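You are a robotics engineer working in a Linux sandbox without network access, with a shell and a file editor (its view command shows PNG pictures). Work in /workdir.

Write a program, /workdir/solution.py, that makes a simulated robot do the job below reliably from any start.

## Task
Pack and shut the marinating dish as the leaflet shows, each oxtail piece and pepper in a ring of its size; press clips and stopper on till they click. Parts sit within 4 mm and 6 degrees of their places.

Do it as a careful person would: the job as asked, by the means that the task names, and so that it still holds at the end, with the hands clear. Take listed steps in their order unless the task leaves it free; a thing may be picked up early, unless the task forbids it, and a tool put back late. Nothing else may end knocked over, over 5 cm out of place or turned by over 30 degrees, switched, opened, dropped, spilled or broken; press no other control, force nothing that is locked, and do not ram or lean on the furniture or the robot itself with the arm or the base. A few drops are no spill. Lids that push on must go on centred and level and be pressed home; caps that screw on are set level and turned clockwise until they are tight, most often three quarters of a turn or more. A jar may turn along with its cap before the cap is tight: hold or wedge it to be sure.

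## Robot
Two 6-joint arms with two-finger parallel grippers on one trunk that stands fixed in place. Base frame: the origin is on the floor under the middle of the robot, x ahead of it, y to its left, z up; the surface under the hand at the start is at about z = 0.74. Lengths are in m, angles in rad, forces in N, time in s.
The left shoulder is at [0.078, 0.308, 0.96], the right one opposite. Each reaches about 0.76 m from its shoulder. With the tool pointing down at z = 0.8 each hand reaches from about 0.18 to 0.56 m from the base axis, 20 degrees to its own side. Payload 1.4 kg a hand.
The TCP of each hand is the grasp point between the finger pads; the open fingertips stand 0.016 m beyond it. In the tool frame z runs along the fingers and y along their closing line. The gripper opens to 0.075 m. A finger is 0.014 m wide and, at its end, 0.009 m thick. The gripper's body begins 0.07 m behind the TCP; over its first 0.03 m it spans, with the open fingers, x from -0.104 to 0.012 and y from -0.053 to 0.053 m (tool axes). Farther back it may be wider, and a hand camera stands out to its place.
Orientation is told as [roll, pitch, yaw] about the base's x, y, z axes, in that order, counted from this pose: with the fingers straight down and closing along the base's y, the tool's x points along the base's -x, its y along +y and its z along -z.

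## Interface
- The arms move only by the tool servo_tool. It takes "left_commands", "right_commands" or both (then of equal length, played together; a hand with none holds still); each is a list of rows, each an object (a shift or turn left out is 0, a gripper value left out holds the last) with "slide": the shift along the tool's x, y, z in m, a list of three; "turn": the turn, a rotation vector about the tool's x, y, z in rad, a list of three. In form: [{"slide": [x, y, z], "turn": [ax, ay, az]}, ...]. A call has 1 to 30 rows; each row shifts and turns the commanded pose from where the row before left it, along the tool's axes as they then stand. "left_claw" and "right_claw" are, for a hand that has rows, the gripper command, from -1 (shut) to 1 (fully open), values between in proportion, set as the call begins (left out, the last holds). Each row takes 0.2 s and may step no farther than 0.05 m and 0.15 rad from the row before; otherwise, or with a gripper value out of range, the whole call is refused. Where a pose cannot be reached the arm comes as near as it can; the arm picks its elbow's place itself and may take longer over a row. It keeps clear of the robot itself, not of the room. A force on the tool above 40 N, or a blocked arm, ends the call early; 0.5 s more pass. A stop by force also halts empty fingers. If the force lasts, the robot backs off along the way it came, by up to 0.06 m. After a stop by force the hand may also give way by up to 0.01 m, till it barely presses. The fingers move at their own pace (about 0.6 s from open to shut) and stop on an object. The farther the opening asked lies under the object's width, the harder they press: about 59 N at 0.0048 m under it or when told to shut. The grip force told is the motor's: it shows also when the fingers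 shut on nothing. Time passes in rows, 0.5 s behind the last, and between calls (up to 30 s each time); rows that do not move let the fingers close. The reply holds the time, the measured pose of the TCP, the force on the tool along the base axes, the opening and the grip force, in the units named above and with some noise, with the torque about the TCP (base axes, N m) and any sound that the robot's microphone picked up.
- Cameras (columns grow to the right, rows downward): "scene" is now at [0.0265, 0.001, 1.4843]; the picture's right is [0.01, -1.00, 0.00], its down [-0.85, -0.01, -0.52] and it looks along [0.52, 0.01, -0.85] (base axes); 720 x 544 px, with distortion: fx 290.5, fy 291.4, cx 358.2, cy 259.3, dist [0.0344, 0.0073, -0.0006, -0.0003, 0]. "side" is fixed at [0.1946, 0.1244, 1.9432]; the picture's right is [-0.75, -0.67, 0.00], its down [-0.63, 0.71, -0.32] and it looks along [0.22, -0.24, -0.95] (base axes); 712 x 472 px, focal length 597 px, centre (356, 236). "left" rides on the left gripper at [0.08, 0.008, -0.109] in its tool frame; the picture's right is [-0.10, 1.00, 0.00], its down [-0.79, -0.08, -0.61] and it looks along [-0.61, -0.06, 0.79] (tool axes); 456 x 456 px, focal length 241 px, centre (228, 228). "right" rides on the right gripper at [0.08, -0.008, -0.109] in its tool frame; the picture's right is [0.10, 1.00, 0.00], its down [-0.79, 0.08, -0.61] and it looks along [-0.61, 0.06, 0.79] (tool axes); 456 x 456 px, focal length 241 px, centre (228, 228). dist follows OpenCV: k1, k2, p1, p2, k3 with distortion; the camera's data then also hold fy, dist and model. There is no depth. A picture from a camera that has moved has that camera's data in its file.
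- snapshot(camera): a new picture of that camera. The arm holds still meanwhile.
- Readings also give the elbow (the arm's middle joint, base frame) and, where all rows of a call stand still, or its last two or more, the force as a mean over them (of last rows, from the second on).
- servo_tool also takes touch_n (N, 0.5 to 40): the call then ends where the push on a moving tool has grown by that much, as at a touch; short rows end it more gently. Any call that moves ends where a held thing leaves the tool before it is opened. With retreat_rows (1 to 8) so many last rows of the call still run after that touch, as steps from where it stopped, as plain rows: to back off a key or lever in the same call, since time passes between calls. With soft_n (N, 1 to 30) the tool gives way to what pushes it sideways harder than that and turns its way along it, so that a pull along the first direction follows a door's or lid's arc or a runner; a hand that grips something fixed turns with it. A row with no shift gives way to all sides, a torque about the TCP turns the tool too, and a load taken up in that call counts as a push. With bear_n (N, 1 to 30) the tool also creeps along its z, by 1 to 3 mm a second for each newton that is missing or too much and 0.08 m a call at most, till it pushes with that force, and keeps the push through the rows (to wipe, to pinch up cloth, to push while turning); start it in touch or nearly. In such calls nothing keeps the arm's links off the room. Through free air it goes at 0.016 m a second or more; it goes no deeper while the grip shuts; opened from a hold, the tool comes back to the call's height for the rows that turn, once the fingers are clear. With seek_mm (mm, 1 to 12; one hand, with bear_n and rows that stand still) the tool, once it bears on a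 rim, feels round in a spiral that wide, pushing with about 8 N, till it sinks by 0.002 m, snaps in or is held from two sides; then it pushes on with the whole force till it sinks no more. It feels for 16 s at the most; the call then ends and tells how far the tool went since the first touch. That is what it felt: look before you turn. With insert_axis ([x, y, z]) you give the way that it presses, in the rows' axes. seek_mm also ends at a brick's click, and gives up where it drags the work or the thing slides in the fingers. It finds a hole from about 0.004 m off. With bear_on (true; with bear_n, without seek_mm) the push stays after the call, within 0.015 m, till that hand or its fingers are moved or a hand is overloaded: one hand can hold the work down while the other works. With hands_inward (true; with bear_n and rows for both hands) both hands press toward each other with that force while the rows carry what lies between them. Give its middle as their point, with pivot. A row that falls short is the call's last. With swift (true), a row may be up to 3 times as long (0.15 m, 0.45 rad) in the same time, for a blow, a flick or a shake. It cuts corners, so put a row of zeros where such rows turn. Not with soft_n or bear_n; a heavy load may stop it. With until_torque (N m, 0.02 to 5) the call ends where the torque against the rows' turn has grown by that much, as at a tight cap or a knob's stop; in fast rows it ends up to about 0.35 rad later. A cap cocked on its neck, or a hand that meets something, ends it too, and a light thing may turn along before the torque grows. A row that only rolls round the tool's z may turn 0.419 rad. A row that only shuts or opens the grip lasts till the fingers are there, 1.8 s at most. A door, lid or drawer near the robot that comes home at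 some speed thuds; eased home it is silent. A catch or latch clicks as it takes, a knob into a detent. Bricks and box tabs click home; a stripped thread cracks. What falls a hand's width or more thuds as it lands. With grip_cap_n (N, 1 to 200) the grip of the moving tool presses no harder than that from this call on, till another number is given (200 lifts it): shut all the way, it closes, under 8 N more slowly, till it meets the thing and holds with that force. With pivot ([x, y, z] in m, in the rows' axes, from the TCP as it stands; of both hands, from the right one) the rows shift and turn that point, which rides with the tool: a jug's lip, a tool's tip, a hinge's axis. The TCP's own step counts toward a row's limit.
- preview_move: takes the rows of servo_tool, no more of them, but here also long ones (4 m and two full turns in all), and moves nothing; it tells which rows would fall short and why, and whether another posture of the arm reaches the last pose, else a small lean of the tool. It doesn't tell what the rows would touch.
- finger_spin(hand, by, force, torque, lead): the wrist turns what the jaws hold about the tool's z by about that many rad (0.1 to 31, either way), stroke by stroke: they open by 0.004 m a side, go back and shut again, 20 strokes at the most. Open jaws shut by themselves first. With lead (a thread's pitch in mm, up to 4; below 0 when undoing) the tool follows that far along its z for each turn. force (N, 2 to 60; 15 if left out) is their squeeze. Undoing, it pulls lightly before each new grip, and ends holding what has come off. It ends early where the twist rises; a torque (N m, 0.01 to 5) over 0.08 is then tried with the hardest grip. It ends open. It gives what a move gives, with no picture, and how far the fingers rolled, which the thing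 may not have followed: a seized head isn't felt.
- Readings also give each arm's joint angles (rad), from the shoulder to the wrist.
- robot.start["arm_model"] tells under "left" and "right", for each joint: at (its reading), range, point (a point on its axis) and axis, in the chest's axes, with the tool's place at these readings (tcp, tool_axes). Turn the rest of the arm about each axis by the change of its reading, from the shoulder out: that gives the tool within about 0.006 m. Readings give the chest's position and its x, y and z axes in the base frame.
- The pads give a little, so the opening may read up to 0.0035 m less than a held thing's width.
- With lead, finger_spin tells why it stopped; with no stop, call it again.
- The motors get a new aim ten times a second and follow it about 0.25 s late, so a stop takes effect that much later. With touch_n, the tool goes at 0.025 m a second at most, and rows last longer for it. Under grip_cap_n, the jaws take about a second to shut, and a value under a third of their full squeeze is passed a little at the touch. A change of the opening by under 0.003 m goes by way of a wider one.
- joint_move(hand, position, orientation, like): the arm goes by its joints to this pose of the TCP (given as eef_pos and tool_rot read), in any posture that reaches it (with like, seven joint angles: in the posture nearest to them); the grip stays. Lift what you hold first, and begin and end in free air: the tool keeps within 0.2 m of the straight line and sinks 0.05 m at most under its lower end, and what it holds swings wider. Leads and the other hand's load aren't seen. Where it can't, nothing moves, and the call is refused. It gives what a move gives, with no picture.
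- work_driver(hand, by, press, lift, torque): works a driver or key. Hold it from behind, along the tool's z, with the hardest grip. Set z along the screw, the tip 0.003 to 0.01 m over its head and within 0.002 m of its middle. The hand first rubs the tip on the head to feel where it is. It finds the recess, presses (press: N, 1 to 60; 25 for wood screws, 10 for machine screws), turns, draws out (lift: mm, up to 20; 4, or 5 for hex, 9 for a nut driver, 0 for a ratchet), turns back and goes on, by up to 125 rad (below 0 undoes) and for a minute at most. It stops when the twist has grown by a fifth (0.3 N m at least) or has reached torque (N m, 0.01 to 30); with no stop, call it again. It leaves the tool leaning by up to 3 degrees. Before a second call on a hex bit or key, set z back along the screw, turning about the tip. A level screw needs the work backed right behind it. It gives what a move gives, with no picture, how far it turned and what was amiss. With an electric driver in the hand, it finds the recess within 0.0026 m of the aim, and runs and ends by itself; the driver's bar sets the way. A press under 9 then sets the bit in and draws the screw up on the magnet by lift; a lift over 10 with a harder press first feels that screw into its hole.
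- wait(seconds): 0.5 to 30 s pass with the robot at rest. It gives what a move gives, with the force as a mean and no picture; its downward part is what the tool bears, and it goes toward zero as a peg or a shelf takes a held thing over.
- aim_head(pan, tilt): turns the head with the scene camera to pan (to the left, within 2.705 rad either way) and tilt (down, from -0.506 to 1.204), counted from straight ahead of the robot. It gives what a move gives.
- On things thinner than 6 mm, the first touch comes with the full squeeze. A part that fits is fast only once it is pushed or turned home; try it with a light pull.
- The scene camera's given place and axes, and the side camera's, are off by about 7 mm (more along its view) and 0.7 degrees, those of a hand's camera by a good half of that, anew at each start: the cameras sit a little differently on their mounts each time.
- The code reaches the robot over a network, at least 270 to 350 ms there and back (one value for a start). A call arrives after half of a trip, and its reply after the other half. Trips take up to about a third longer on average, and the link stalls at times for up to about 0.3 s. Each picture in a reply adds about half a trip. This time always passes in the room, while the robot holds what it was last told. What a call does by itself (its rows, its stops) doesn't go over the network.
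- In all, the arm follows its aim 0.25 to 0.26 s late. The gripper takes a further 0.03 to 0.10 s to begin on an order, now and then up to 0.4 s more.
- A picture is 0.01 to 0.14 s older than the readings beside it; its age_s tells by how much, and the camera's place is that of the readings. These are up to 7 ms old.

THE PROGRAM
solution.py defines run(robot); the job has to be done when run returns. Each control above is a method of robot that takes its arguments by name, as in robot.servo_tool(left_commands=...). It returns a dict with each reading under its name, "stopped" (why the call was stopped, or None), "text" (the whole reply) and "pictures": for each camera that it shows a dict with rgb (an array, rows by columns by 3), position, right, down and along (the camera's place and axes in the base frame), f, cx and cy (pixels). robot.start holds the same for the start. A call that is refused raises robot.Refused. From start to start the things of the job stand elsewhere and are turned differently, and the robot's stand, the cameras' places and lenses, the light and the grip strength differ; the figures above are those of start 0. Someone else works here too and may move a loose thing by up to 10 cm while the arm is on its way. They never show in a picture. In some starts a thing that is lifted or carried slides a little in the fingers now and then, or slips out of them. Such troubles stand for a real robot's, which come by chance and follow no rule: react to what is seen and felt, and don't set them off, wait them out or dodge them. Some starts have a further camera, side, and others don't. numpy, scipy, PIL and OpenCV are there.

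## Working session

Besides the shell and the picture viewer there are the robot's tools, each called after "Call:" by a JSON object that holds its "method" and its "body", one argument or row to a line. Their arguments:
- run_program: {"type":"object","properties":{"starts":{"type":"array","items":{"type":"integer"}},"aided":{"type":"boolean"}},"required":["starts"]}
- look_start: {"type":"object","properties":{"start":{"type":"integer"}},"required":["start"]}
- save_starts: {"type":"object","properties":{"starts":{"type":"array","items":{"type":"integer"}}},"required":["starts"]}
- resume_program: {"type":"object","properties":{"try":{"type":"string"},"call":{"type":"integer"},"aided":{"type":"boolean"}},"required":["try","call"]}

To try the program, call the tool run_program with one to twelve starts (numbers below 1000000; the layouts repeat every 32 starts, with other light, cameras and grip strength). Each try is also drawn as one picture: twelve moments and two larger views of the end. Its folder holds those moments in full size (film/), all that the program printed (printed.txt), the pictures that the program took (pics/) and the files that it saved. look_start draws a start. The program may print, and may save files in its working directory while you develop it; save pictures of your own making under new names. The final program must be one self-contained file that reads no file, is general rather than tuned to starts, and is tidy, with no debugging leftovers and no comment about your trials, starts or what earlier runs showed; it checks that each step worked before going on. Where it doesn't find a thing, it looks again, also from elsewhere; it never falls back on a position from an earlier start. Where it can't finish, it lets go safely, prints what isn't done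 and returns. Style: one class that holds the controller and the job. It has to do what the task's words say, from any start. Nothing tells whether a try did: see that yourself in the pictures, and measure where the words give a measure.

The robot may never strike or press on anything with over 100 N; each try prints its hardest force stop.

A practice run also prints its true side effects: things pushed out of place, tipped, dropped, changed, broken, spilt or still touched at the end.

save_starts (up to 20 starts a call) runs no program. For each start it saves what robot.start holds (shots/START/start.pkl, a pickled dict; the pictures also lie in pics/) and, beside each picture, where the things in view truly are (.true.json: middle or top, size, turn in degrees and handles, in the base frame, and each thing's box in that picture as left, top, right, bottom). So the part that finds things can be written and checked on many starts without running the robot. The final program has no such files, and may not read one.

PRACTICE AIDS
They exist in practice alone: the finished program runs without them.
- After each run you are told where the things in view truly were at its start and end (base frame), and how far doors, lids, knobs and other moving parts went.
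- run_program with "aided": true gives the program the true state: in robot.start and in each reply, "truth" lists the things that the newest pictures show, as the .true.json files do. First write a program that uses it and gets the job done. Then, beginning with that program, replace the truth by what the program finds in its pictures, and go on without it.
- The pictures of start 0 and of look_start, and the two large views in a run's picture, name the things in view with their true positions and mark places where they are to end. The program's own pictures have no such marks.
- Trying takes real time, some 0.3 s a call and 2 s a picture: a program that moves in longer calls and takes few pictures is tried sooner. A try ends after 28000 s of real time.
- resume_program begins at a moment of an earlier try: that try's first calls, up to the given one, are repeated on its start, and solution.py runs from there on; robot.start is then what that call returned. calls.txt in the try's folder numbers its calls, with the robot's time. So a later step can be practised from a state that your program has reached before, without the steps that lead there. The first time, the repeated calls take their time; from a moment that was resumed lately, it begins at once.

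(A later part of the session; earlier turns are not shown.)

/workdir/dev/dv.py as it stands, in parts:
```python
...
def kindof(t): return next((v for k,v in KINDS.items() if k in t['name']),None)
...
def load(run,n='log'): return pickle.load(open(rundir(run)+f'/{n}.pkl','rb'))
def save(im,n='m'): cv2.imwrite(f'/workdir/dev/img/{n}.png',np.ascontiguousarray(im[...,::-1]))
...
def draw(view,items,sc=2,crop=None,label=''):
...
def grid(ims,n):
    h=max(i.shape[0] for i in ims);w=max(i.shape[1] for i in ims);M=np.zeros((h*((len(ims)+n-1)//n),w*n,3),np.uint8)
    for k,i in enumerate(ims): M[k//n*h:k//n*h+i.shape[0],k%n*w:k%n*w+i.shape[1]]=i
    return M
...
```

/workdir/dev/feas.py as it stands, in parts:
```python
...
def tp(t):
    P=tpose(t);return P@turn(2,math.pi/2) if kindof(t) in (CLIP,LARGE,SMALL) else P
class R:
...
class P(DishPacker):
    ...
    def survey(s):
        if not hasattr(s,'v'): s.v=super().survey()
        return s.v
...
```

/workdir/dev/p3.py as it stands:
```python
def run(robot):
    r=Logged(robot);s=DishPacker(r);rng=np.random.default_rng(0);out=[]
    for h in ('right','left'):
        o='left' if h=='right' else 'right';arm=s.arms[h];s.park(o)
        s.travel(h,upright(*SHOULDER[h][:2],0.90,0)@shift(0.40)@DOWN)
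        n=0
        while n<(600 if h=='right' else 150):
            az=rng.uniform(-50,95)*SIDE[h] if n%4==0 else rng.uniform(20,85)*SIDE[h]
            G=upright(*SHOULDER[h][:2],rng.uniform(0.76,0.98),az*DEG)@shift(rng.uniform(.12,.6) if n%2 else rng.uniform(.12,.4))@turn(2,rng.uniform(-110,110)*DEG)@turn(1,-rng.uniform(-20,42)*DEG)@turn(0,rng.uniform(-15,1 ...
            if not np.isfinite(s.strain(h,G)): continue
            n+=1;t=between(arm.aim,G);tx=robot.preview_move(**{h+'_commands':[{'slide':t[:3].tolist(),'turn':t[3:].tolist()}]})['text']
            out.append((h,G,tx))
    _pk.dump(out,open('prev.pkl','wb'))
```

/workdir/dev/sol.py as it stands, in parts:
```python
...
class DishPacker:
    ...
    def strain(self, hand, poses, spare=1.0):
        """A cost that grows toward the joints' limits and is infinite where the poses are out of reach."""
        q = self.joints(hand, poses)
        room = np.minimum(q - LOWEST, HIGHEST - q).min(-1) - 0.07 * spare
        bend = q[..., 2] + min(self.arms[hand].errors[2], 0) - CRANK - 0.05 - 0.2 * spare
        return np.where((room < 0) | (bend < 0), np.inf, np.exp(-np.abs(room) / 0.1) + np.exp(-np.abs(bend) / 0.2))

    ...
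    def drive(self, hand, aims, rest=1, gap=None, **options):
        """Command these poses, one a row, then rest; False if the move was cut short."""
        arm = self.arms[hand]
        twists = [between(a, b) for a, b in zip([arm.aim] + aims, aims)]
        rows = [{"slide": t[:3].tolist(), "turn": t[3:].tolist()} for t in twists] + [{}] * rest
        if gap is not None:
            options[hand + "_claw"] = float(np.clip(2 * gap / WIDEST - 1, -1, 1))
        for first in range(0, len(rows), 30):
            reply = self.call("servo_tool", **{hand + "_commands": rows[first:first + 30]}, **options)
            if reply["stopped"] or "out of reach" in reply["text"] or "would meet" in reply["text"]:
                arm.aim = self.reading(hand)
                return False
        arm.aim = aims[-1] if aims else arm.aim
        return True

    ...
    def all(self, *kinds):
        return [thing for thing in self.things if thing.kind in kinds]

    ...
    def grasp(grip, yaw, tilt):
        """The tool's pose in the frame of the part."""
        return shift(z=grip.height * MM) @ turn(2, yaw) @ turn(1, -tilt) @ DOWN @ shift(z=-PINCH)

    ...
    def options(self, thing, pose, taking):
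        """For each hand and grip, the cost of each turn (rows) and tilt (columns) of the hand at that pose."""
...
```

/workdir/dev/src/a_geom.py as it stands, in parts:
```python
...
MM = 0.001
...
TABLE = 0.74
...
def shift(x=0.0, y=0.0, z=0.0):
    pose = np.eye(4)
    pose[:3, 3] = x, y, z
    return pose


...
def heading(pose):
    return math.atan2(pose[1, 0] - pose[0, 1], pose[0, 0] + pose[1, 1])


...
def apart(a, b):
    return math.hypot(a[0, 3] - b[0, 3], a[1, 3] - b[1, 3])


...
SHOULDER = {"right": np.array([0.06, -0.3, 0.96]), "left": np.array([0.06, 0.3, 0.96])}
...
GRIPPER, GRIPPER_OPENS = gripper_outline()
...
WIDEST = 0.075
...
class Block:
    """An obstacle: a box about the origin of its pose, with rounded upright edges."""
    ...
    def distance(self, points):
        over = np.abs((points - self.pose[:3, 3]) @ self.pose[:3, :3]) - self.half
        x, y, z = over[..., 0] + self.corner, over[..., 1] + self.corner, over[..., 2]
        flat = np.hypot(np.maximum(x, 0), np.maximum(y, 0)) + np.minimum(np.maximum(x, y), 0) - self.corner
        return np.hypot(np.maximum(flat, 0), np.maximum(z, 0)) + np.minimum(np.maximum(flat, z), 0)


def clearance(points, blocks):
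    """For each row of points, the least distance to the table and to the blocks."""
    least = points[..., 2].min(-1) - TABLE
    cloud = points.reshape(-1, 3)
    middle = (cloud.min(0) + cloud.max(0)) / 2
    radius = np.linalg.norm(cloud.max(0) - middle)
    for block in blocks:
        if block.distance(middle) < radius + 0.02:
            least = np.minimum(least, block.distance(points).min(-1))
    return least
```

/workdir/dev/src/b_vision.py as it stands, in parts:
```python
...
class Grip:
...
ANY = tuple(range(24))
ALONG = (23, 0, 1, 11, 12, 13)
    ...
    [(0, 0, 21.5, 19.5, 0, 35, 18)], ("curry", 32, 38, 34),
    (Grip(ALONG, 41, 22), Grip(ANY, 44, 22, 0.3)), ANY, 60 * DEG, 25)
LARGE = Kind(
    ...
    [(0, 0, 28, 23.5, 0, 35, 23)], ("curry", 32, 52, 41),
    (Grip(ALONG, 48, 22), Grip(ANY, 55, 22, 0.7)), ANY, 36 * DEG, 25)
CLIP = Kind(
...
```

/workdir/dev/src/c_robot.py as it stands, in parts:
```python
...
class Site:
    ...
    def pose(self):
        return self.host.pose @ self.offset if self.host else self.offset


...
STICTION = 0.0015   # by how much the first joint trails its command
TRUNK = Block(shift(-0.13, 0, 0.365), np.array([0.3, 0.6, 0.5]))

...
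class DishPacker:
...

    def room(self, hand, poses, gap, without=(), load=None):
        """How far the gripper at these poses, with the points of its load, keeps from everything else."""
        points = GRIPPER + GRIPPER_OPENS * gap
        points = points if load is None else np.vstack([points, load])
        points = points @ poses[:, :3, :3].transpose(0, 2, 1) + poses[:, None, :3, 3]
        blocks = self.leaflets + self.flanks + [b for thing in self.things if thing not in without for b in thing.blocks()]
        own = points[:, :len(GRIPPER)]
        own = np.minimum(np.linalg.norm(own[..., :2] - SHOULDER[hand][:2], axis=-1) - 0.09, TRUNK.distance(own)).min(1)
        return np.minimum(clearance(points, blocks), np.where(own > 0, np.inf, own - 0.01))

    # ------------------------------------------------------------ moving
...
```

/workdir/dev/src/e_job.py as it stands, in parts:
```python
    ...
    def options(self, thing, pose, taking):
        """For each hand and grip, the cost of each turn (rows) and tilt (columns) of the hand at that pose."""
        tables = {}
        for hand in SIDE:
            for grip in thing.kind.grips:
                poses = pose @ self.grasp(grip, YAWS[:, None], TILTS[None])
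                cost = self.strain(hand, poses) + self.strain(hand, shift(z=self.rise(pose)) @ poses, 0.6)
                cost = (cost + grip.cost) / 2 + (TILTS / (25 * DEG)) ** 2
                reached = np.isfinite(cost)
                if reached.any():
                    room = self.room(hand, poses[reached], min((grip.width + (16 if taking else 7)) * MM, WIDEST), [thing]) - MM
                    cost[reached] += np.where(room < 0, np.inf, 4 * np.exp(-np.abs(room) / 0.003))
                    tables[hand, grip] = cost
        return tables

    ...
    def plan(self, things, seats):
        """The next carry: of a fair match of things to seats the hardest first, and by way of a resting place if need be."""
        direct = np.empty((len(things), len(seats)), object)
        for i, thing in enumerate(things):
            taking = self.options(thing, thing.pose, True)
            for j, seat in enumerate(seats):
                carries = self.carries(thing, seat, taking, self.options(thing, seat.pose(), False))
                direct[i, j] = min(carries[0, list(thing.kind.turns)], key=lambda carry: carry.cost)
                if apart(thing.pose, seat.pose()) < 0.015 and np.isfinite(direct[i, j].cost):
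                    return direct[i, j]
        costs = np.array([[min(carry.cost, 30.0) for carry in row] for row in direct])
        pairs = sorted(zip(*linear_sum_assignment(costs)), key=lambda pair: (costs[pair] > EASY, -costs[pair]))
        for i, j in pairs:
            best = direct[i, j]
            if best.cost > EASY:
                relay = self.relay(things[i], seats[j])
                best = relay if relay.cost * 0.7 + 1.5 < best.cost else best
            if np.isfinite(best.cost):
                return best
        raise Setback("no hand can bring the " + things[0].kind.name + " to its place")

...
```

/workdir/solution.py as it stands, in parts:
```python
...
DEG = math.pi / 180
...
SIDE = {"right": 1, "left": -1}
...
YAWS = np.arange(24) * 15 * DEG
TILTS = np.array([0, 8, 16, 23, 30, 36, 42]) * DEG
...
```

```bash
cd /workdir/dev; cat build.py wrap.py feas.py dv.py pbase.py
```

```text
import glob,sys
src=''.join(open(f).read() for f in sorted(glob.glob('/workdir/dev/src/[a-e]_*.py')))
open('/workdir/dev/sol.py','w').write(src)
if len(sys.argv)>1:
    open('/workdir/solution.py','w').write(src if sys.argv[1]=='final' else src+'\n\n'+open('/workdir/dev/wrap.py').read()+(open(sys.argv[1]).read() if sys.argv[1]!='dev' else ''))
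import pickle as _pk, time as _tm
np.set_printoptions(precision=3,suppress=True,linewidth=170)
KINDS={'clip':CLIP,'dish':DISH,'rack':RACK,'lid':LID,'pepper':PEPPER,'small':SMALL,'large':LARGE,'stopper':STOPPER}
def kindof(t): return next((v for k,v in KINDS.items() if k in t['name']),None)
def tpose(t): return upright(*t['centre'][:2],t['foot_top_z'][0],t['yaw']*DEG)
def mmdeg(x): return np.r_[x[:3]/MM,x[3:6]/DEG].round(1)
class Logged:
    def __init__(s,robot):
        s.r=robot;s.start=robot.start;s.Refused=robot.Refused;s.log=[('start',{},dict(robot.start))];s.truth=robot.start.get('truth');s.notes=[]
    def __getattr__(s,name):
        def f(**kw):
            r=getattr(s.r,name)(**kw);s.log.append((name,kw,dict(r)))
            if r.get('truth') and r.get('pictures'): s.truth=r['truth']
            return r
        return f
    def save(s): _pk.dump(s.log,open('log.pkl','wb'))
# offline: survey on stored scene pictures, then plan the whole job
from dv import *
S=pickle.load(open('scenes.pkl','rb'))
def tp(t):
    P=tpose(t);return P@turn(2,math.pi/2) if kindof(t) in (CLIP,LARGE,SMALL) else P
class R:
    def __init__(s,p): s.p=p;s.start=pickle.load(open('/workdir/shots/0/start.pkl','rb'))
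    def snapshot(s,camera): return {'pictures':{'scene':s.p}}
class P(DishPacker):
    def park(s,h): pass
    def survey(s):
        if not hasattr(s,'v'): s.v=super().survey()
        return s.v
for n,p,T in S:
    if len(sys.argv)>2 and n[-2:] not in sys.argv[2:]: continue
    s=P(R(p));t0=time.time();s.survey();o=[]
    for t in T:
        K=kindof(t);c=min(s.all(K),key=lambda a:apart(a.pose,tp(t)),default=None)
        if c is None or apart(c.pose,tp(t))>.032 or (K in(DISH,RACK,LID,CLIP) and abs(wrap(heading(c.pose)-heading(tp(t)),math.pi))>K.swing): o.append('BAD '+K.name)
    print(n[-2:],len(s.things),'%.1fs'%(time.time()-t0),*o,end=' ')
    if sys.argv[1]=='plan':
      for kind,host,offs,depth in STEPS:
        print('|',end='')
        for it in range(10):
            filled=[t.seat.offset for t in s.all(kind) if t.seat]
            seats=[Site(s.one(host),o,depth,True) for o in offs if not any(o is f for f in filled)]
            if not seats or not s.loose(kind): break
            try: c=s.plan(s.loose(kind),seats)
            except Setback:
                print('FAIL',kind.name,[t.pose[:2,3].round(2).tolist() for t in s.loose(kind)],end=' ')
                for t,q in zip(s.loose(kind),seats): t.seat=q;t.pose=q.pose()
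                break
            print(f"{c.hand[0]}{'' if c.site.final else '>'}{c.cost:.1f}/{lean(c.grasp@DOWN)/DEG:.0f}",end=' ')
            c.thing.pose=c.site.pose()@c.spin
            if c.site.final: c.thing.seat=c.site
    print('%.0fs'%(time.time()-t0))
from sol import *
import pickle,glob,json,time,sys
np.set_printoptions(precision=3,suppress=True,linewidth=170)
KINDS={'clip':CLIP,'dish':DISH,'rack':RACK,'lid':LID,'pepper':PEPPER,'small':SMALL,'large':LARGE,'stopper':STOPPER}
def kindof(t): return next((v for k,v in KINDS.items() if k in t['name']),None)
def tpose(t): return upright(*t['centre'][:2],t['foot_top_z'][0],t['yaw']*DEG)
def rundir(run): return (glob.glob(f'/workdir/runs/{run}') or sorted(glob.glob(f'/workdir/runs/{run}*')))[0]
def load(run,n='log'): return pickle.load(open(rundir(run)+f'/{n}.pkl','rb'))
def save(im,n='m'): cv2.imwrite(f'/workdir/dev/img/{n}.png',np.ascontiguousarray(im[...,::-1]))
def T4(c): T=shift(*c[0]);T[:3,:3]=c[1];return T
def mmdeg(x): return np.r_[x[:3]/MM,x[3:6]/DEG].round(1)
def draw(view,items,sc=2,crop=None,label=''):
    im=cv2.resize(view.rgb,None,fx=sc,fy=sc,interpolation=cv2.INTER_CUBIC)
    h=cv2.resize(view.hidden,None,fx=sc,fy=sc,interpolation=cv2.INTER_NEAREST)>0
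    im[h]=(im[h]*0.7+np.array([0,0,50])).astype(np.uint8)
    for n,(kind,pose) in enumerate(items):
        for _,_,S in kind.layers:
            for p in outline(S,pose,view,3/sc*1.5)[1]:
                if abs(p).max()<2000: cv2.circle(im,tuple(((p+.5)*sc-.5).round().astype(int).tolist()),0 if sc<3 else 1,[(0,255,0),(255,255,0),(255,0,255)][n%3],-1)
    if crop is not None:
        c,r=crop;c=np.clip(np.array(c),r,np.array(view.rgb.shape[1::-1])-r).astype(int);im=im[(c[1]-r)*sc:(c[1]+r)*sc,(c[0]-r)*sc:(c[0]+r)*sc].copy()
    cv2.putText(im,str(label),(2,12),0,0.42,(0,0,0),3);cv2.putText(im,str(label),(2,12),0,0.42,(255,255,0));return im
def grid(ims,n):
    h=max(i.shape[0] for i in ims);w=max(i.shape[1] for i in ims);M=np.zeros((h*((len(ims)+n-1)//n),w*n,3),np.uint8)
    for k,i in enumerate(ims): M[k//n*h:k//n*h+i.shape[0],k%n*w:k%n*w+i.shape[1]]=i
    return M
def views(run,L=None):
    L=L or load(run);V={}
    for k,(n,kw,r) in enumerate(L):
        if 'camera_pose' in kw:
            v=View(r['pictures'][kw['camera']],kw['camera_pose']);v.hidden=np.unpackbits(kw['hidden']).reshape(456,456);v.tag=kw.get('tag');v.truth=r.get('truth');v.tool=kw['tool'];v.k=k;v.hand=kw['camera'];V[k]=v
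    return V
def shape_fit(model,g,sig,obs,sched=(6,4,3,2,2),psig=(.01,.01,1e-4,1e-4,1e-4,.1)):
    # obs: list of [pose, views]; model(g)->layers
    g=np.array(g,float);g0=g.copy();n=len(g)
    for reach in sched:
        M=[]
        for oi,(pose,vs) in enumerate(obs):
            for v in vs:
                for li,(col,least,S) in enumerate(model(g)):
                    X,uv,nr=outline(S,pose,v,3)
                    if not len(X): continue
                    ok=v.shows(uv)&v.shows(uv+3*nr)&v.shows(uv-3*nr)
                    if ok.sum()<5: continue
                    X,uv,nr=X[ok],uv[ok],nr[ok];off,fall=edges(v.colour(col),uv,nr,reach);k=fall>least
                    W=np.vstack(S);D=[]
                    # express each point by its two hull corners
                    A=np.vstack([(i+o,j+o) for s,o in zip(S,np.cumsum([0]+[len(s) for s in S])) if v.local(apply(pose,s))[:,2].min()>.01 for h in [cv2.convexHull(v.pixels(apply(pose,s)).astype(np.float32),returnPoints=False)[:,0]] for i,j in zip(h,np.roll(h,-1))])
                    d=W[A[:,1]]-W[A[:,0]];t=np.clip(((X[:,None]-W[A[:,0]])*d).sum(-1)/((d*d).sum(-1)+1e-12),0,1);e=np.linalg.norm(W[A[:,0]]+d*t[...,None]-X[:,None],axis=-1).argmin(1)
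                    M.append((oi,li,v,A[e][k],t[np.arange(len(X)),e][k,None],(uv+nr*off[:,None])[k],nr[k]))
        def res(z):
            W=[np.vstack(S) for _,_,S in model(z[:n])];P=[o[0]@step(z[n+6*i:n+6*i+6]*MM) for i,o in enumerate(obs)]
            return np.concatenate([(z[:n]-g0)/sig,z[n:]*MM/np.tile(psig,len(obs))]+[((v.pixels(apply(P[oi],W[li][A[:,0]]*(1-t)+W[li][A[:,1]]*t))-uv)*nr).sum(1) for oi,li,v,A,t,uv,nr in M])
        r=least_squares(res,np.r_[g,np.zeros(6*len(obs))],loss='cauchy',f_scale=max(reach/4,.6),max_nfev=10);g=r.x[:n]
        for i,o in enumerate(obs): o[0]=o[0]@step(r.x[n+6*i:n+6*i+6]*MM)
    print('g',g.round(1),'med',np.median(abs(r.fun)).round(2),len(r.fun));return g
class Probe(DishPacker):
    def look(s,h):
        v=super().look(h);s.robot.log[-1][1].update(camera_pose=v.camera,tool=v.tool,hidden=np.packbits(v.hidden),tag=getattr(s,'tag',''));return v
    def n(s): return len(s.robot.log)-1
    def true(s,th):
        c=[t for t in s.robot.truth if kindof(t) is th.kind]
        return min(c,key=lambda t:np.hypot(*(np.array(t['centre'][:2])-th.pose[:2,3]))) if c else None
    def say(s,h,*a):
        st=s.state;snd=[l for l in st['text'].split('\n') if 'ound' in l or 'click' in l or 'thud' in l]
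        lag=(s.arms[h].aim[:3,3]-s.reading(h)[:3,3])/MM
        print(s.n(),*a,'gap %.1f'%(s.gap(h)/MM),'F',st[h+'_contact_force'],'lag',lag.round(1),st['stopped'] or '',*snd)
    def rel(s,th,site):
        t=s.true(th);e=between(site,tpose(t));e[5]=wrap(e[5],math.pi);return f"{mmdeg(e)[[0,1,2,5]]} tilt {t['tilt']}"
    def relook(s,h,th,tag):
        s.tag=tag;v=s.look(h);k=th.kind
        if k in(SMALL,LARGE): return v,None
        g,_=search(k,v,th.pose,0.015,np.array([-8,-4,0,4,8])*DEG if len(k.turns)==2 else [0],0.003)
        return v,fit(k,v,g,[.01,.01,.002,.005,.005,.2 if len(k.turns)==2 else 1e-4])
```

```bash
cd /workdir/dev; python build.py; (timeout 550 python feas.py plan 2>&1 | tail -40)
```

```text
(no output)
```

View /workdir/start0/pics/000_scene.png

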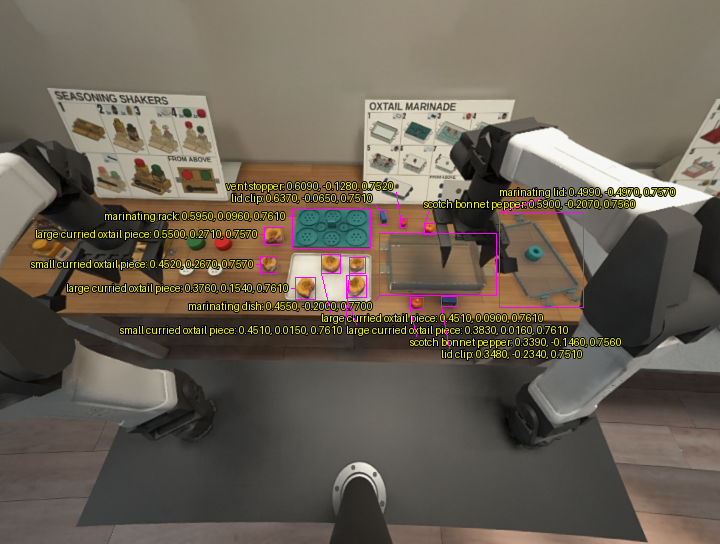

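```bash
cd /workdir/dev; python -c "
import pickle;print([n for n,p,T in pickle.load(open('scenes.pkl','rb'))])"; timeout 200 python -u -m cProfile -s cumtime feas.py plan 11 2>&1 | head -40 | cut -c1-200
```

```text
['014_start21', '009_start6', '014_start11', '013_start12', '015_start32', '015_start35', '015_start39', '015_start40', '015_start42', '015_start47', '015_start48', '015_start49', '015_start56', '015_start62']
11 17 3.3s |l0.5/8 |l3.7/16 r1.5/0 |l4.1/16 r9.7/42 |l4.8/0 l5.4/0 r3.5/0 l>6.7/0 l>6.7/0 l>6.7/0 l>6.7/0 l>6.7/0 l>6.7/0 l>6.7/0 |r0.0/0 |r4.2/30 r1.1/8 r1.0/0 r>2.0/0 r1.0/0 |r2.8/0 62s
         2301091 function calls (2283560 primitive calls) in 63.348 seconds

   Ordered by: cumulative time

   ncalls  tottime  percall  cumtime  percall filename:lineno(function)
    519/1    0.017    0.000   63.416   63.416 {built-in method builtins.exec}
        1    0.004    0.004   63.416   63.416 feas.py:1(<module>)
       22    0.008    0.000   58.649    2.666 sol.py:1144(plan)
      242    0.254    0.001   52.051    0.215 sol.py:1066(options)
      735    1.436    0.002   48.655    0.066 sol.py:668(room)
      735    0.415    0.001   43.698    0.059 sol.py:145(clearance)
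    40093   42.038    0.001   42.038    0.001 sol.py:138(distance)
        9    0.050    0.006   27.469    3.052 sol.py:1130(relay)
        9    1.265    0.141    5.865    0.652 sol.py:1095(resting_places)
    59334    4.703    0.000    4.703    0.000 {method 'reduce' of 'numpy.ufunc' objects}
       71    0.010    0.000    3.905    0.055 __init__.py:1(<module>)
       26    1.532    0.059    3.383    0.130 sol.py:317(chart)
       10    0.000    0.000    3.308    0.331 feas.py:11(survey)
        1    0.000    0.000    3.308    3.308 sol.py:984(survey)
        4    0.294    0.073    2.111    0.528 sol.py:428(search)
     2896    0.018    0.000    2.073    0.001 {method 'max' of 'numpy.ndarray' objects}
     2896    0.007    0.000    2.055    0.001 _methods.py:41(_amax)
     1888    0.216    0.000    2.044    0.001 sol.py:661(strain)
    28351    0.157    0.000    1.976    0.000 {method 'min' of 'numpy.ndarray' objects}
        7    0.000    0.000    1.952    0.279 sol.py:938(restock)
    28351    0.057    0.000    1.819    0.000 _methods.py:45(_amin)
     1888    0.167    0.000    1.756    0.001 sol.py:655(joints)
     1610    0.920    0.001    1.668    0.001 sol.py:288(pixels)
    629/1    0.011    0.000    1.423    1.423 <frozen importlib._bootstrap>:1349(_find_and_load)
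    627/1    0.006    0.000    1.423    1.423 <frozen importlib._bootstrap>:1304(_find_and_load_unlocked)
    600/1    0.005    0.000    1.423    1.423 <frozen importlib._bootstrap>:911(_load_unlocked)
    490/1    0.003    0.000    1.423    1.423 <frozen importlib._bootstrap_external>:1017(exec_module)
   1474/3    0.005    0.000    1.423    0.474 <frozen importlib._bootstrap>:480(_call_with_frames_removed)
        1    0.000    0.000    1.418    1.418 dv.py:1(<module>)
        1    0.002    0.002    1.358    1.358 sol.py:1(<module>)
        1    0.001    0.001    1.122    1.122 sol.py:958(find_dish)
     1890    0.615    0.000    1.075    0.001 sol.py:90(inverse)
    19484    0.294    0.000    1.000    0.000 _linalg.py:2623(norm)
      228    0.325    0.001    0.934    0.004 sol.py:388(outline)
```

```bash
cd /workdir/dev; python - <<'E'
import re
p='src/a_geom.py';s=open(p).read()
i=s.index('def clearance')
s=s[:i]+'''def clearance(points, blocks, enough):
    """For each row of points, the least distance to the table and to the blocks, as far as it is under enough."""
    cloud = points.reshape(-1, 3)
    x, y, z = np.ascontiguousarray(cloud.T)
    least = np.minimum(z - TABLE, enough)
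    low, high = np.array([x.min(), y.min(), z.min()]), np.array([x.max(), y.max(), z.max()])
    for block in blocks:
        middle, reach = block.pose[:3, 3], np.abs(block.pose[:3, :3]) @ block.half + enough
        if (low < middle + reach).all() and (high > middle - reach).all():
            near = np.flatnonzero(z < middle[2] + reach[2])
            near = near[(np.abs(x[near] - middle[0]) < reach[0]) & (np.abs(y[near] - middle[1]) < reach[1])]
            least[near] = np.minimum(least[near], block.distance(cloud[near]))
    return least.reshape(points.shape[:-1]).min(-1)
'''
open(p,'w').write(s)
p='src/c_robot.py';s=open(p).read()
s=s.replace("def room(self, hand, poses, gap, without=(), load=None):","def room(self, hand, poses, gap, without=(), load=None, enough=0.05):")
s=s.replace('''        own = points[:, :len(GRIPPER)]
        own = np.minimum(np.linalg.norm(own[..., :2] - SHOULDER[hand][:2], axis=-1) - 0.09, TRUNK.distance(own)).min(1)
        return np.minimum(clearance(points, blocks), np.where(own > 0, np.inf, own - 0.01))
''','''        x, y, z = np.moveaxis(points[:, :len(GRIPPER)], -1, 0)
        post = np.hypot(x - SHOULDER[hand][0], y - SHOULDER[hand][1]) - 0.09
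        own = np.minimum(post, np.maximum(x - TRUNK_FRONT, z - TRUNK_TOP)).min(1)
        return np.minimum(clearance(points, blocks, enough), np.where(own > 0, np.inf, own - 0.01))
''')
s=s.replace("TRUNK = Block(shift(-0.13, 0, 0.365), np.array([0.3, 0.6, 0.5]))","TRUNK_FRONT, TRUNK_TOP = 0.17, 0.865")
open(p,'w').write(s)
p='src/e_job.py';s=open(p).read()
s=s.replace('''                    room = self.room(hand, poses[reached], min((grip.width + (16 if taking else 7)) * MM, WIDEST), [thing]) - MM
''','''                    gap = min((grip.width + (16 if taking else 7)) * MM, WIDEST)
                    room = self.room(hand, poses[reached], gap, [thing], enough=0.016) - MM
''')
s=s.replace("relay.cost * 0.7 + 1.5 < best.cost","relay.cost + 0.5 < best.cost")
open(p,'w').write(s)
p='src/b_vision.py';s=open(p).read()
s=s.replace("Grip(ALONG, 41, 22), Grip(ANY, 44, 22, 0.3)","Grip(ALONG, 41, 25), Grip(ANY, 44, 25, 0.3)").replace("Grip(ALONG, 48, 22), Grip(ANY, 55, 22, 0.7)","Grip(ALONG, 48, 25), Grip(ANY, 55, 25, 0.7)")
open(p,'w').write(s)
E
python build.py; (timeout 280 python -u feas.py plan 21 t6 11 12 32 35 39 > f1.txt 2>&1 &  timeout 280 python -u feas.py plan 40 42 47 48 49 56 62 > f2.txt 2>&1; wait); cat f1.txt f2.txt; grep -n "TRUNK\|base" /workdir/dev/*.txt | head
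```

```text
21 17 4.3s |l0.2/0 |l1.4/0 l1.3/0 |l3.7/16 l2.7/8 |r5.6/0 l4.1/0 l3.3/0 l3.0/0 |r0.1/0 |r1.6/16 r1.5/0 r1.1/8 r1.0/0 |r2.5/0 11s
t6 17 4.8s |l>4.2/0 r4.0/30 |r4.2/23 r1.2/0 |r3.5/23 r2.2/16 |r5.4/23 r4.3/0 r6.2/23 r>4.7/16 r3.0/0 |r0.1/0 |r2.7/23 r1.1/8 FAIL clip [[0.25, -0.28], [0.23, -0.17]] |r2.6/0 15s
11 17 4.1s |l0.6/8 |l3.7/16 r1.5/0 |l2.3/16 l>4.8/0 l3.2/23 |l5.6/23 r4.6/0 l3.3/0 l3.8/0 |r0.1/0 |r4.2/30 r1.1/8 r1.0/0 r>2.0/0 r1.0/0 |r2.8/0 15s
12 16 4.5s BAD clip |r0.9/8 |r1.9/0 r1.2/0 |r3.8/30 r3.7/8 |r3.6/0 r3.3/0 l>8.1/23 r5.5/23 r>6.2/0 r5.4/23 |r0.1/0 |r1.6/16 r1.1/8 r>1.7/0 r0.9/0 |r2.5/0 15s
32 17 4.9s |l>4.7/36 r0.1/0 |r2.2/8 l>6.7/0 l5.9/30 |r2.5/16 l>3.6/0 r3.6/30 |r5.9/23 r3.3/0 r7.0/23 l6.4/30 |r0.1/0 |r2.9/23 r>2.5/8 r1.0/0 FAIL clip [[0.33, -0.24], [0.61, -0.07]] |r>4.4/16 r2.5/0 22s
35 17 4.6s |l6.3/42 |r4.2/23 r1.1/0 |r3.5/30 l3.2/23 |l5.8/23 l>4.3/8 l5.4/23 r2.7/0 l>4.4/0 r4.3/0 |r0.3/0 |r4.3/30 r>6.7/30 r1.0/0 r>8.9/30 r1.1/8 FAIL clip [[0.58, -0.09]] |r>7.2/30 r2.5/0 20s
39 17 4.1s |l9.3/42 |r1.3/0 r>5.9/36 r1.1/0 |r3.8/23 r1.7/16 |r5.6/0 r3.3/0 r8.1/36 l6.3/36 |r3.1/30 |r4.4/30 r4.3/30 r1.5/8 r1.4/8 |r2.6/0 12s
40 17 4.0s BAD lid |l5.5/36 |r4.4/23 r4.2/23 |r4.0/23 r2.4/16 |l5.7/23 r3.3/0 r7.3/30 r6.5/30 |r3.3/30 |r4.5/30 r1.2/8 r1.1/0 r>2.4/8 r1.1/8 |r>7.8/36 r2.5/0 15s
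42 17 4.1s |FAIL rack [[0.67, 0.11]] |r5.9/30 r1.6/0 |r3.7/8 r3.2/23 |r5.7/0 r3.7/0 r3.5/0 l>5.7/0 r4.1/0 |r0.4/0 |r4.3/16 r4.3/30 r2.1/16 r1.1/8 |r2.7/0 12s
47 17 4.0s |l6.2/42 |r5.8/30 r>4.8/30 r1.1/0 |r4.5/23 l3.6/30 |r3.3/0 r7.7/30 r7.5/36 l>6.3/0 l5.5/23 |r0.1/0 |r5.1/30 l2.9/0 r1.2/8 r>8.9/42 r1.1/0 |r>3.6/16 r2.5/0 20s
48 17 4.2s |l1.3/16 |r1.4/0 r1.1/0 |l3.6/8 l3.0/23 |l4.1/0 r4.8/0 l3.3/0 l3.7/0 |r0.1/0 |l2.5/16 r1.7/0 r1.4/8 r1.1/0 |r2.5/0 11s
49 17 4.7s |l>3.9/30 r0.2/0 |r4.9/23 r4.2/23 |r4.2/23 r2.9/16 |l5.7/23 r3.3/0 l>5.0/0 r4.1/0 l>4.9/0 r4.2/0 |r0.1/0 |r2.2/8 r>4.9/23 r1.1/0 r>4.9/23 r1.1/8 l7.8/42 |l>6.3/30 r2.5/0 22s
56 17 4.3s |l1.2/16 |r1.3/0 r1.2/0 |l4.0/23 l3.1/8 |l4.3/0 l2.7/0 l3.0/0 r6.3/23 |r0.1/0 |r4.6/30 l1.3/0 r1.1/0 FAIL clip [[0.21, 0.01]] |r2.7/0 12s
62 17 4.6s |l1.1/16 |l1.9/8 r1.4/0 |r4.7/23 r3.5/8 |l3.3/0 r3.3/0 l3.1/0 FAIL large oxtail [[0.2, 0.32]] |r0.1/0 |r4.0/30 r1.8/16 r1.1/8 r1.0/0 |r2.5/0 12s
```

```bash
cd /workdir/dev; cat > t21.py <<'E'
exec(open('feas.py').read().split('for n,p,T in S')[0])
cases={'t6':[(.25,-.28),(.23,-.17)],'32':[(.33,-.24),(.61,-.07)],'35':[(.58,-.09)],'42':[(.67,.11)],'56':[(.21,.01)],'62':[(.2,.32)]}
ims=[]
for n,p,T in S:
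    if n[-2:] not in cases: continue
    s=P(R(p));v=s.survey()
    ims.append(draw(v,[(t.kind,t.pose) for t in s.things],2)[300:800,330:1400])
    for xy in cases[n[-2:]]:
        t=min(s.things,key=lambda t:np.hypot(*(t.pose[:2,3]-xy)))
        tr=min([q for q in T if kindof(q) is t.kind],key=lambda q:apart(tp(q),t.pose))
        print(n,t.kind.name,t.pose[:3,3],round(heading(t.pose)/DEG),'true',tp(tr)[:3,3],round(heading(tp(tr))/DEG))
        for hand in SIDE:
            for g in t.kind.grips:
                poses=(t.pose@s.grasp(g,YAWS[list(g.turns),None],TILTS[None])).reshape(-1,4,4)
                ok=np.isfinite(s.strain(hand,poses)+s.strain(hand,shift(z=.045)@poses,.6))
                if ok.any():
                    r=s.room(hand,poses[ok],(g.width+16)*MM,[t]);print('  ',hand,g.width,ok.sum(),'best room',(r.max()/MM).round(1), 'opts',np.isfinite(s.options(t,t.pose,True)[hand,g][list(g.turns)]).sum())
save(grid(ims,2))
E
python t21.py
```

```text
009_start6 clip [ 0.252 -0.277  0.74 ] 95 true [ 0.251 -0.273  0.74 ] 93
   right 37 4 best room -11.9 opts 0
   right 16 11 best room -1.8 opts 0
   left 16 3 best room -2.4 opts 0
009_start6 clip [ 0.227 -0.168  0.74 ] 141 true [ 0.228 -0.164  0.74 ] 140
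   right 37 5 best room -16.0 opts 0
   right 16 11 best room -16.0 opts 0
   left 37 7 best room -16.8 opts 0
   left 16 6 best room -28.4 opts 0
015_start32 clip [ 0.328 -0.235  0.74 ] 85 true [ 0.348 -0.234  0.74 ] 86
   right 37 7 best room -2.8 opts 0
   right 16 10 best room -2.6 opts 0
   left 16 3 best room -2.9 opts 0
015_start32 clip [ 0.611 -0.067  0.74 ] -170 true [ 0.637 -0.065  0.74 ] 14
   right 16 3 best room 4.3 opts 1
015_start35 clip [ 0.582 -0.091  0.74 ] 101 true [ 0.577 -0.084  0.74 ] -75
   right 37 4 best room -0.3 opts 0
015_start42 rack [0.674 0.112 0.74 ] -152 true [0.67 0.1  0.74] -153
015_start56 clip [0.212 0.011 0.74 ] 67 true [0.22  0.008 0.74 ] -112
   right 37 14 best room -16.0 opts 0
   right 16 7 best room -21.4 opts 0
   left 37 7 best room -16.0 opts 0
   left 16 7 best room -17.6 opts 0
015_start62 large oxtail [0.204 0.32  0.74 ] 81 true [0.19  0.326 0.74 ] 78
   right 48 5 best room -30.2 opts 0
   right 55 7 best room -33.7 opts 0
   left 48 28 best room -29.7 opts 0
   left 55 69 best room -20.5 opts 0
```

View /workdir/dev/img/m.png

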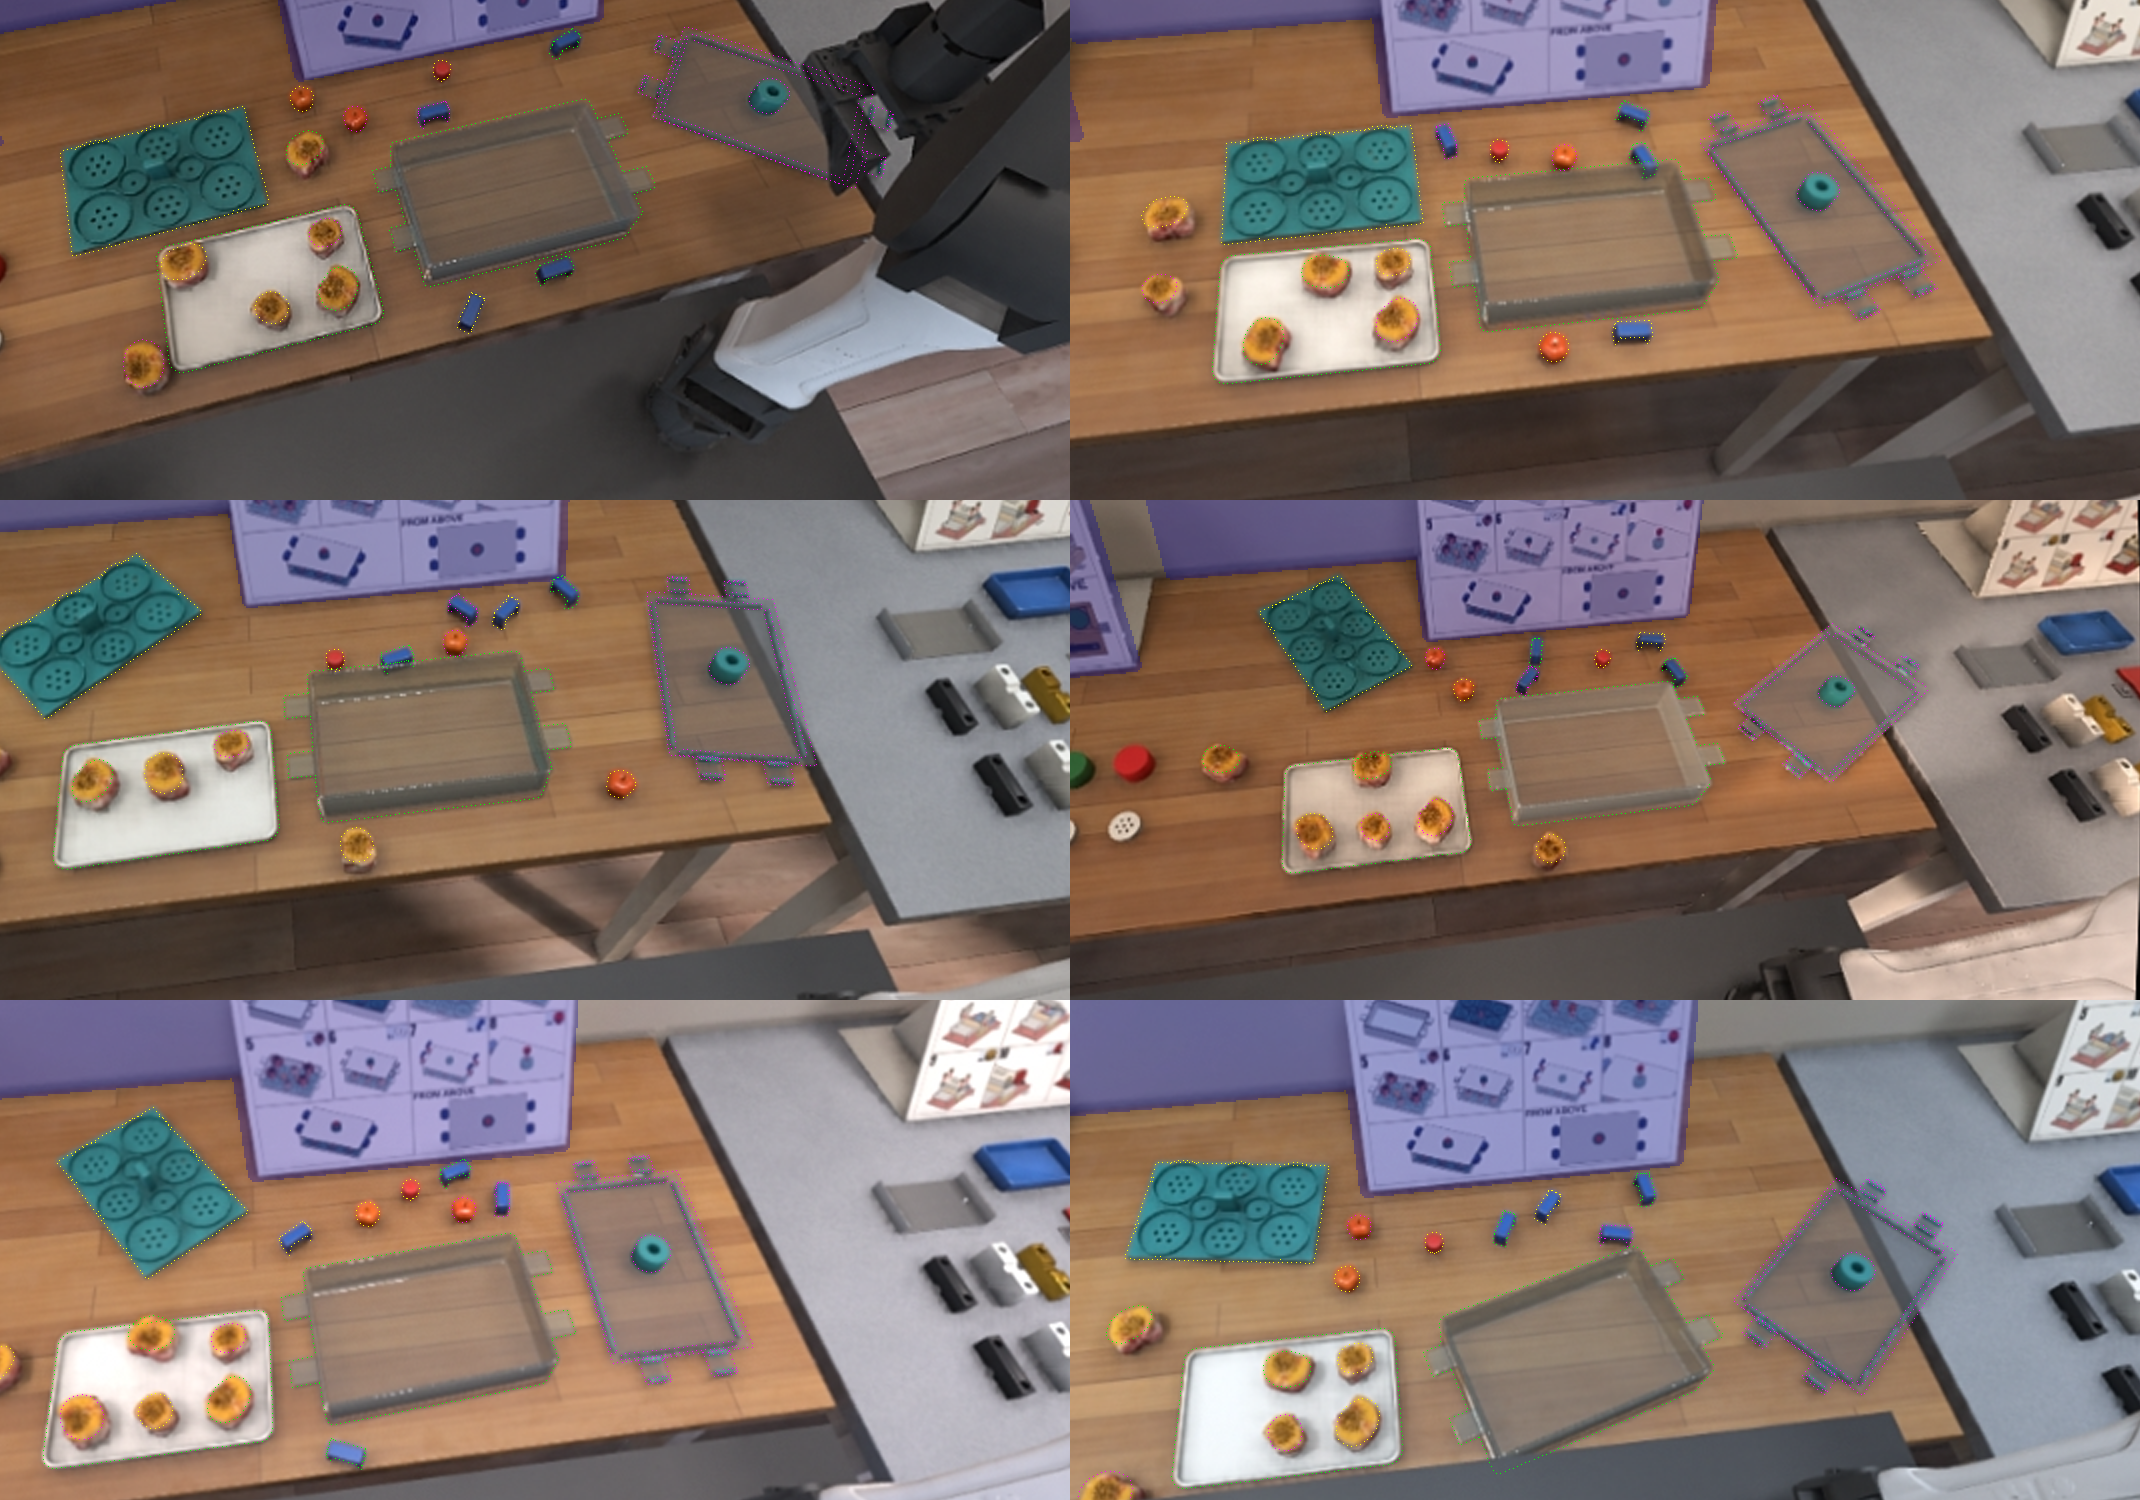

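```bash
cd /workdir; ls runs; grep -rh "would meet" runs/*/printed.txt runs/*/calls.txt 2>/dev/null | cut -c1-400 | head; cd dev; python - <<'E'
from dv import *
seen=set()
for f in sorted(glob.glob('/workdir/runs/*/log.pkl')):
    try: L=pickle.load(open(f,'rb'))
    except Exception as e: continue
    for n,kw,r in L:
        t=r.get('text','') if isinstance(r,dict) else ''
        if 'would meet' in t or n=='preview_move':
            k=t[:60]
            if k in seen: continue
            seen.add(k);print(f[-22:],n,t[:500].replace('\n',' | '))
            if len(seen)>6: sys.exit()
E
```

```text
002_start1
005_start0
006_start21
007_start12
007_start4
007_start44
008_start2
009_start6
010_start21
011_start21
012_start21
013_start11
013_start12
013_start21
014_start11
014_start21
015_start32
015_start35
015_start39
015_start40
015_start42
015_start47
015_start48
015_start49
015_start56
015_start62
STOP None ["right hand out of reach, approached as far as the arm can: row 9 (row 9: the arm would meet the robot's body; short by 0.004 m and 0.087 rad)"]
STOP None ["right hand out of reach, approached as far as the arm can: row 1 (row 1: the arm would meet the robot's body; short by 0.006 m and 0.105 rad)"]
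STOP None ["right hand out of reach, approached as far as the arm can: row 8 (row 8: the arm would meet the robot's body; short by 0.004 m and 0.017 rad)"]
STOP None ["right hand out of reach, approached as far as the arm can: row 5 (row 5: the arm would meet the robot's body; short by 0.005 m and 0.087 rad)"]
STOP None ["right hand out of reach, approached as far as the arm can: row 1 (row 1: the arm would meet the robot's body; short by 0.003 m and 0.0 rad)"]
right hand would fall short: row 1 (row 1: the arm would meet the robot's body; short by 0.005 m and 0.035 rad; no clear posture reaches the last pose from here; it does with the tool turned by [0.349, 0.349, -0.192] rad about the base axes)
ns/006_start21/log.pkl servo_tool time_s: 57.9 | left_eef_pos: [0.2995, 0.3996, 0.9496] | left_tool_rot: [-0.002, -0.007, 0.002] | left_contact_force: [-1.0, -0.6, 0.0] | left_torque: [0.01, -0.03, 0.01] | left_finger_gap: 0.0751 | left_finger_force: 0.1 | left_joint angles: [-0.34, 0.11, 0.0, 1.829, 1.196, 1.567, -0.339] | left_elbow: [0.1079, 0.3188, 1.2209] | right_eef_pos: [0.2679, -0.3424, 0.81] | right_tool_rot: [0.189, -0.476, -0.225] | right_contact_force: [1.3, -0.1, -0.6] | right_torque: [0.01, 0.01, 0.01] | right_finger_gap: 0.075 | right_finger
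ns/006_start21/log.pkl servo_tool time_s: 59.5 | left_eef_pos: [0.2995, 0.3996, 0.9496] | left_tool_rot: [-0.002, -0.007, 0.002] | left_contact_force: [-0.3, -0.7, -0.3] | left_torque: [-0.01, 0.0, 0.03] | left_finger_gap: 0.0751 | left_finger_force: 0.1 | left_joint angles: [-0.34, 0.11, 0.0, 1.829, 1.196, 1.567, -0.339] | left_elbow: [0.1079, 0.3188, 1.2209] | right_eef_pos: [0.2671, -0.3423, 0.8094] | right_tool_rot: [0.189, -0.478, -0.227] | right_contact_force: [-0.3, 0.5, 0.0] | right_torque: [0.0, 0.0, 0.0] | right_finger_gap: 0.075 | right_finger_f
uns/009_start6/log.pkl servo_tool time_s: 90.0 | left_eef_pos: [0.1977, 0.5014, 0.9689] | left_tool_rot: [0.005, 0.007, -0.001] | left_contact_force: [-0.5, -0.2, 0.1] | left_torque: [0.04, 0.02, 0.04] | left_finger_gap: 0.075 | left_finger_force: 0.0 | left_joint angles: [-0.833, -0.002, 0.0, 1.873, 1.271, 1.58, -0.833] | left_elbow: [0.0736, 0.3146, 1.2247] | right_eef_pos: [0.2523, -0.1268, 0.8498] | right_tool_rot: [-0.353, 0.035, 1.831] | right_contact_force: [0.8, -0.6, -0.1] | right_torque: [0.08, 0.01, 0.08] | right_finger_gap: 0.0749 | right_finge
uns/009_start6/log.pkl servo_tool time_s: 100.0 | left_eef_pos: [0.1978, 0.5013, 0.9689] | left_tool_rot: [0.005, 0.007, -0.001] | left_contact_force: [0.7, -0.1, 0.0] | left_torque: [0.02, 0.02, -0.01] | left_finger_gap: 0.075 | left_finger_force: 0.0 | left_joint angles: [-0.833, -0.002, 0.0, 1.873, 1.271, 1.58, -0.831] | left_elbow: [0.0736, 0.3146, 1.2247] | right_eef_pos: [0.2137, -0.1238, 0.8473] | right_tool_rot: [0.016, 0.092, 1.229] | right_contact_force: [-0.5, 0.3, -0.3] | right_torque: [0.0, -0.06, -0.03] | right_finger_gap: 0.0749 | right_fing
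uns/009_start6/log.pkl servo_tool time_s: 101.5 | left_eef_pos: [0.1978, 0.5014, 0.9689] | left_tool_rot: [0.005, 0.007, -0.001] | left_contact_force: [-0.2, -0.5, -1.3] | left_torque: [0.01, 0.01, 0.01] | left_finger_gap: 0.075 | left_finger_force: 0.1 | left_joint angles: [-0.833, -0.002, 0.0, 1.873, 1.271, 1.58, -0.833] | left_elbow: [0.0739, 0.3156, 1.2243] | right_eef_pos: [0.2137, -0.1239, 0.8474] | right_tool_rot: [0.016, 0.092, 1.229] | right_contact_force: [0.4, 1.3, -0.6] | right_torque: [-0.02, 0.01, -0.02] | right_finger_gap: 0.0749 | right_fin
ns/010_start21/log.pkl servo_tool time_s: 377.4 | left_eef_pos: [0.055, 0.5855, 0.9583] | left_tool_rot: [-0.008, 0.07, 1.684] | left_contact_force: [-0.6, 0.3, 0.4] | left_torque: [0.0, -0.01, 0.01] | left_finger_gap: 0.0385 | left_finger_force: 0.0 | left_joint angles: [-1.607, 0.284, 0.0, 1.599, 1.326, 1.557, 0.075] | left_elbow: [0.0558, 0.3938, 1.2095] | right_eef_pos: [0.2506, 0.1071, 0.8271] | right_tool_rot: [-0.006, -0.019, 2.536] | right_contact_force: [-1.5, -1.7, 0.9] | right_torque: [0.0, 0.01, -0.04] | right_finger_gap: 0.0639 | right_finger_
ns/011_start21/log.pkl preview_move right hand would fall short: row 1 (row 1: the arm would meet the robot's body; short by 0.012 m and 0.052 rad; no clear posture reaches the last pose from here; it does with the tool turned by [-0.105, 0.244, 0.0] rad about the base axes)
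```

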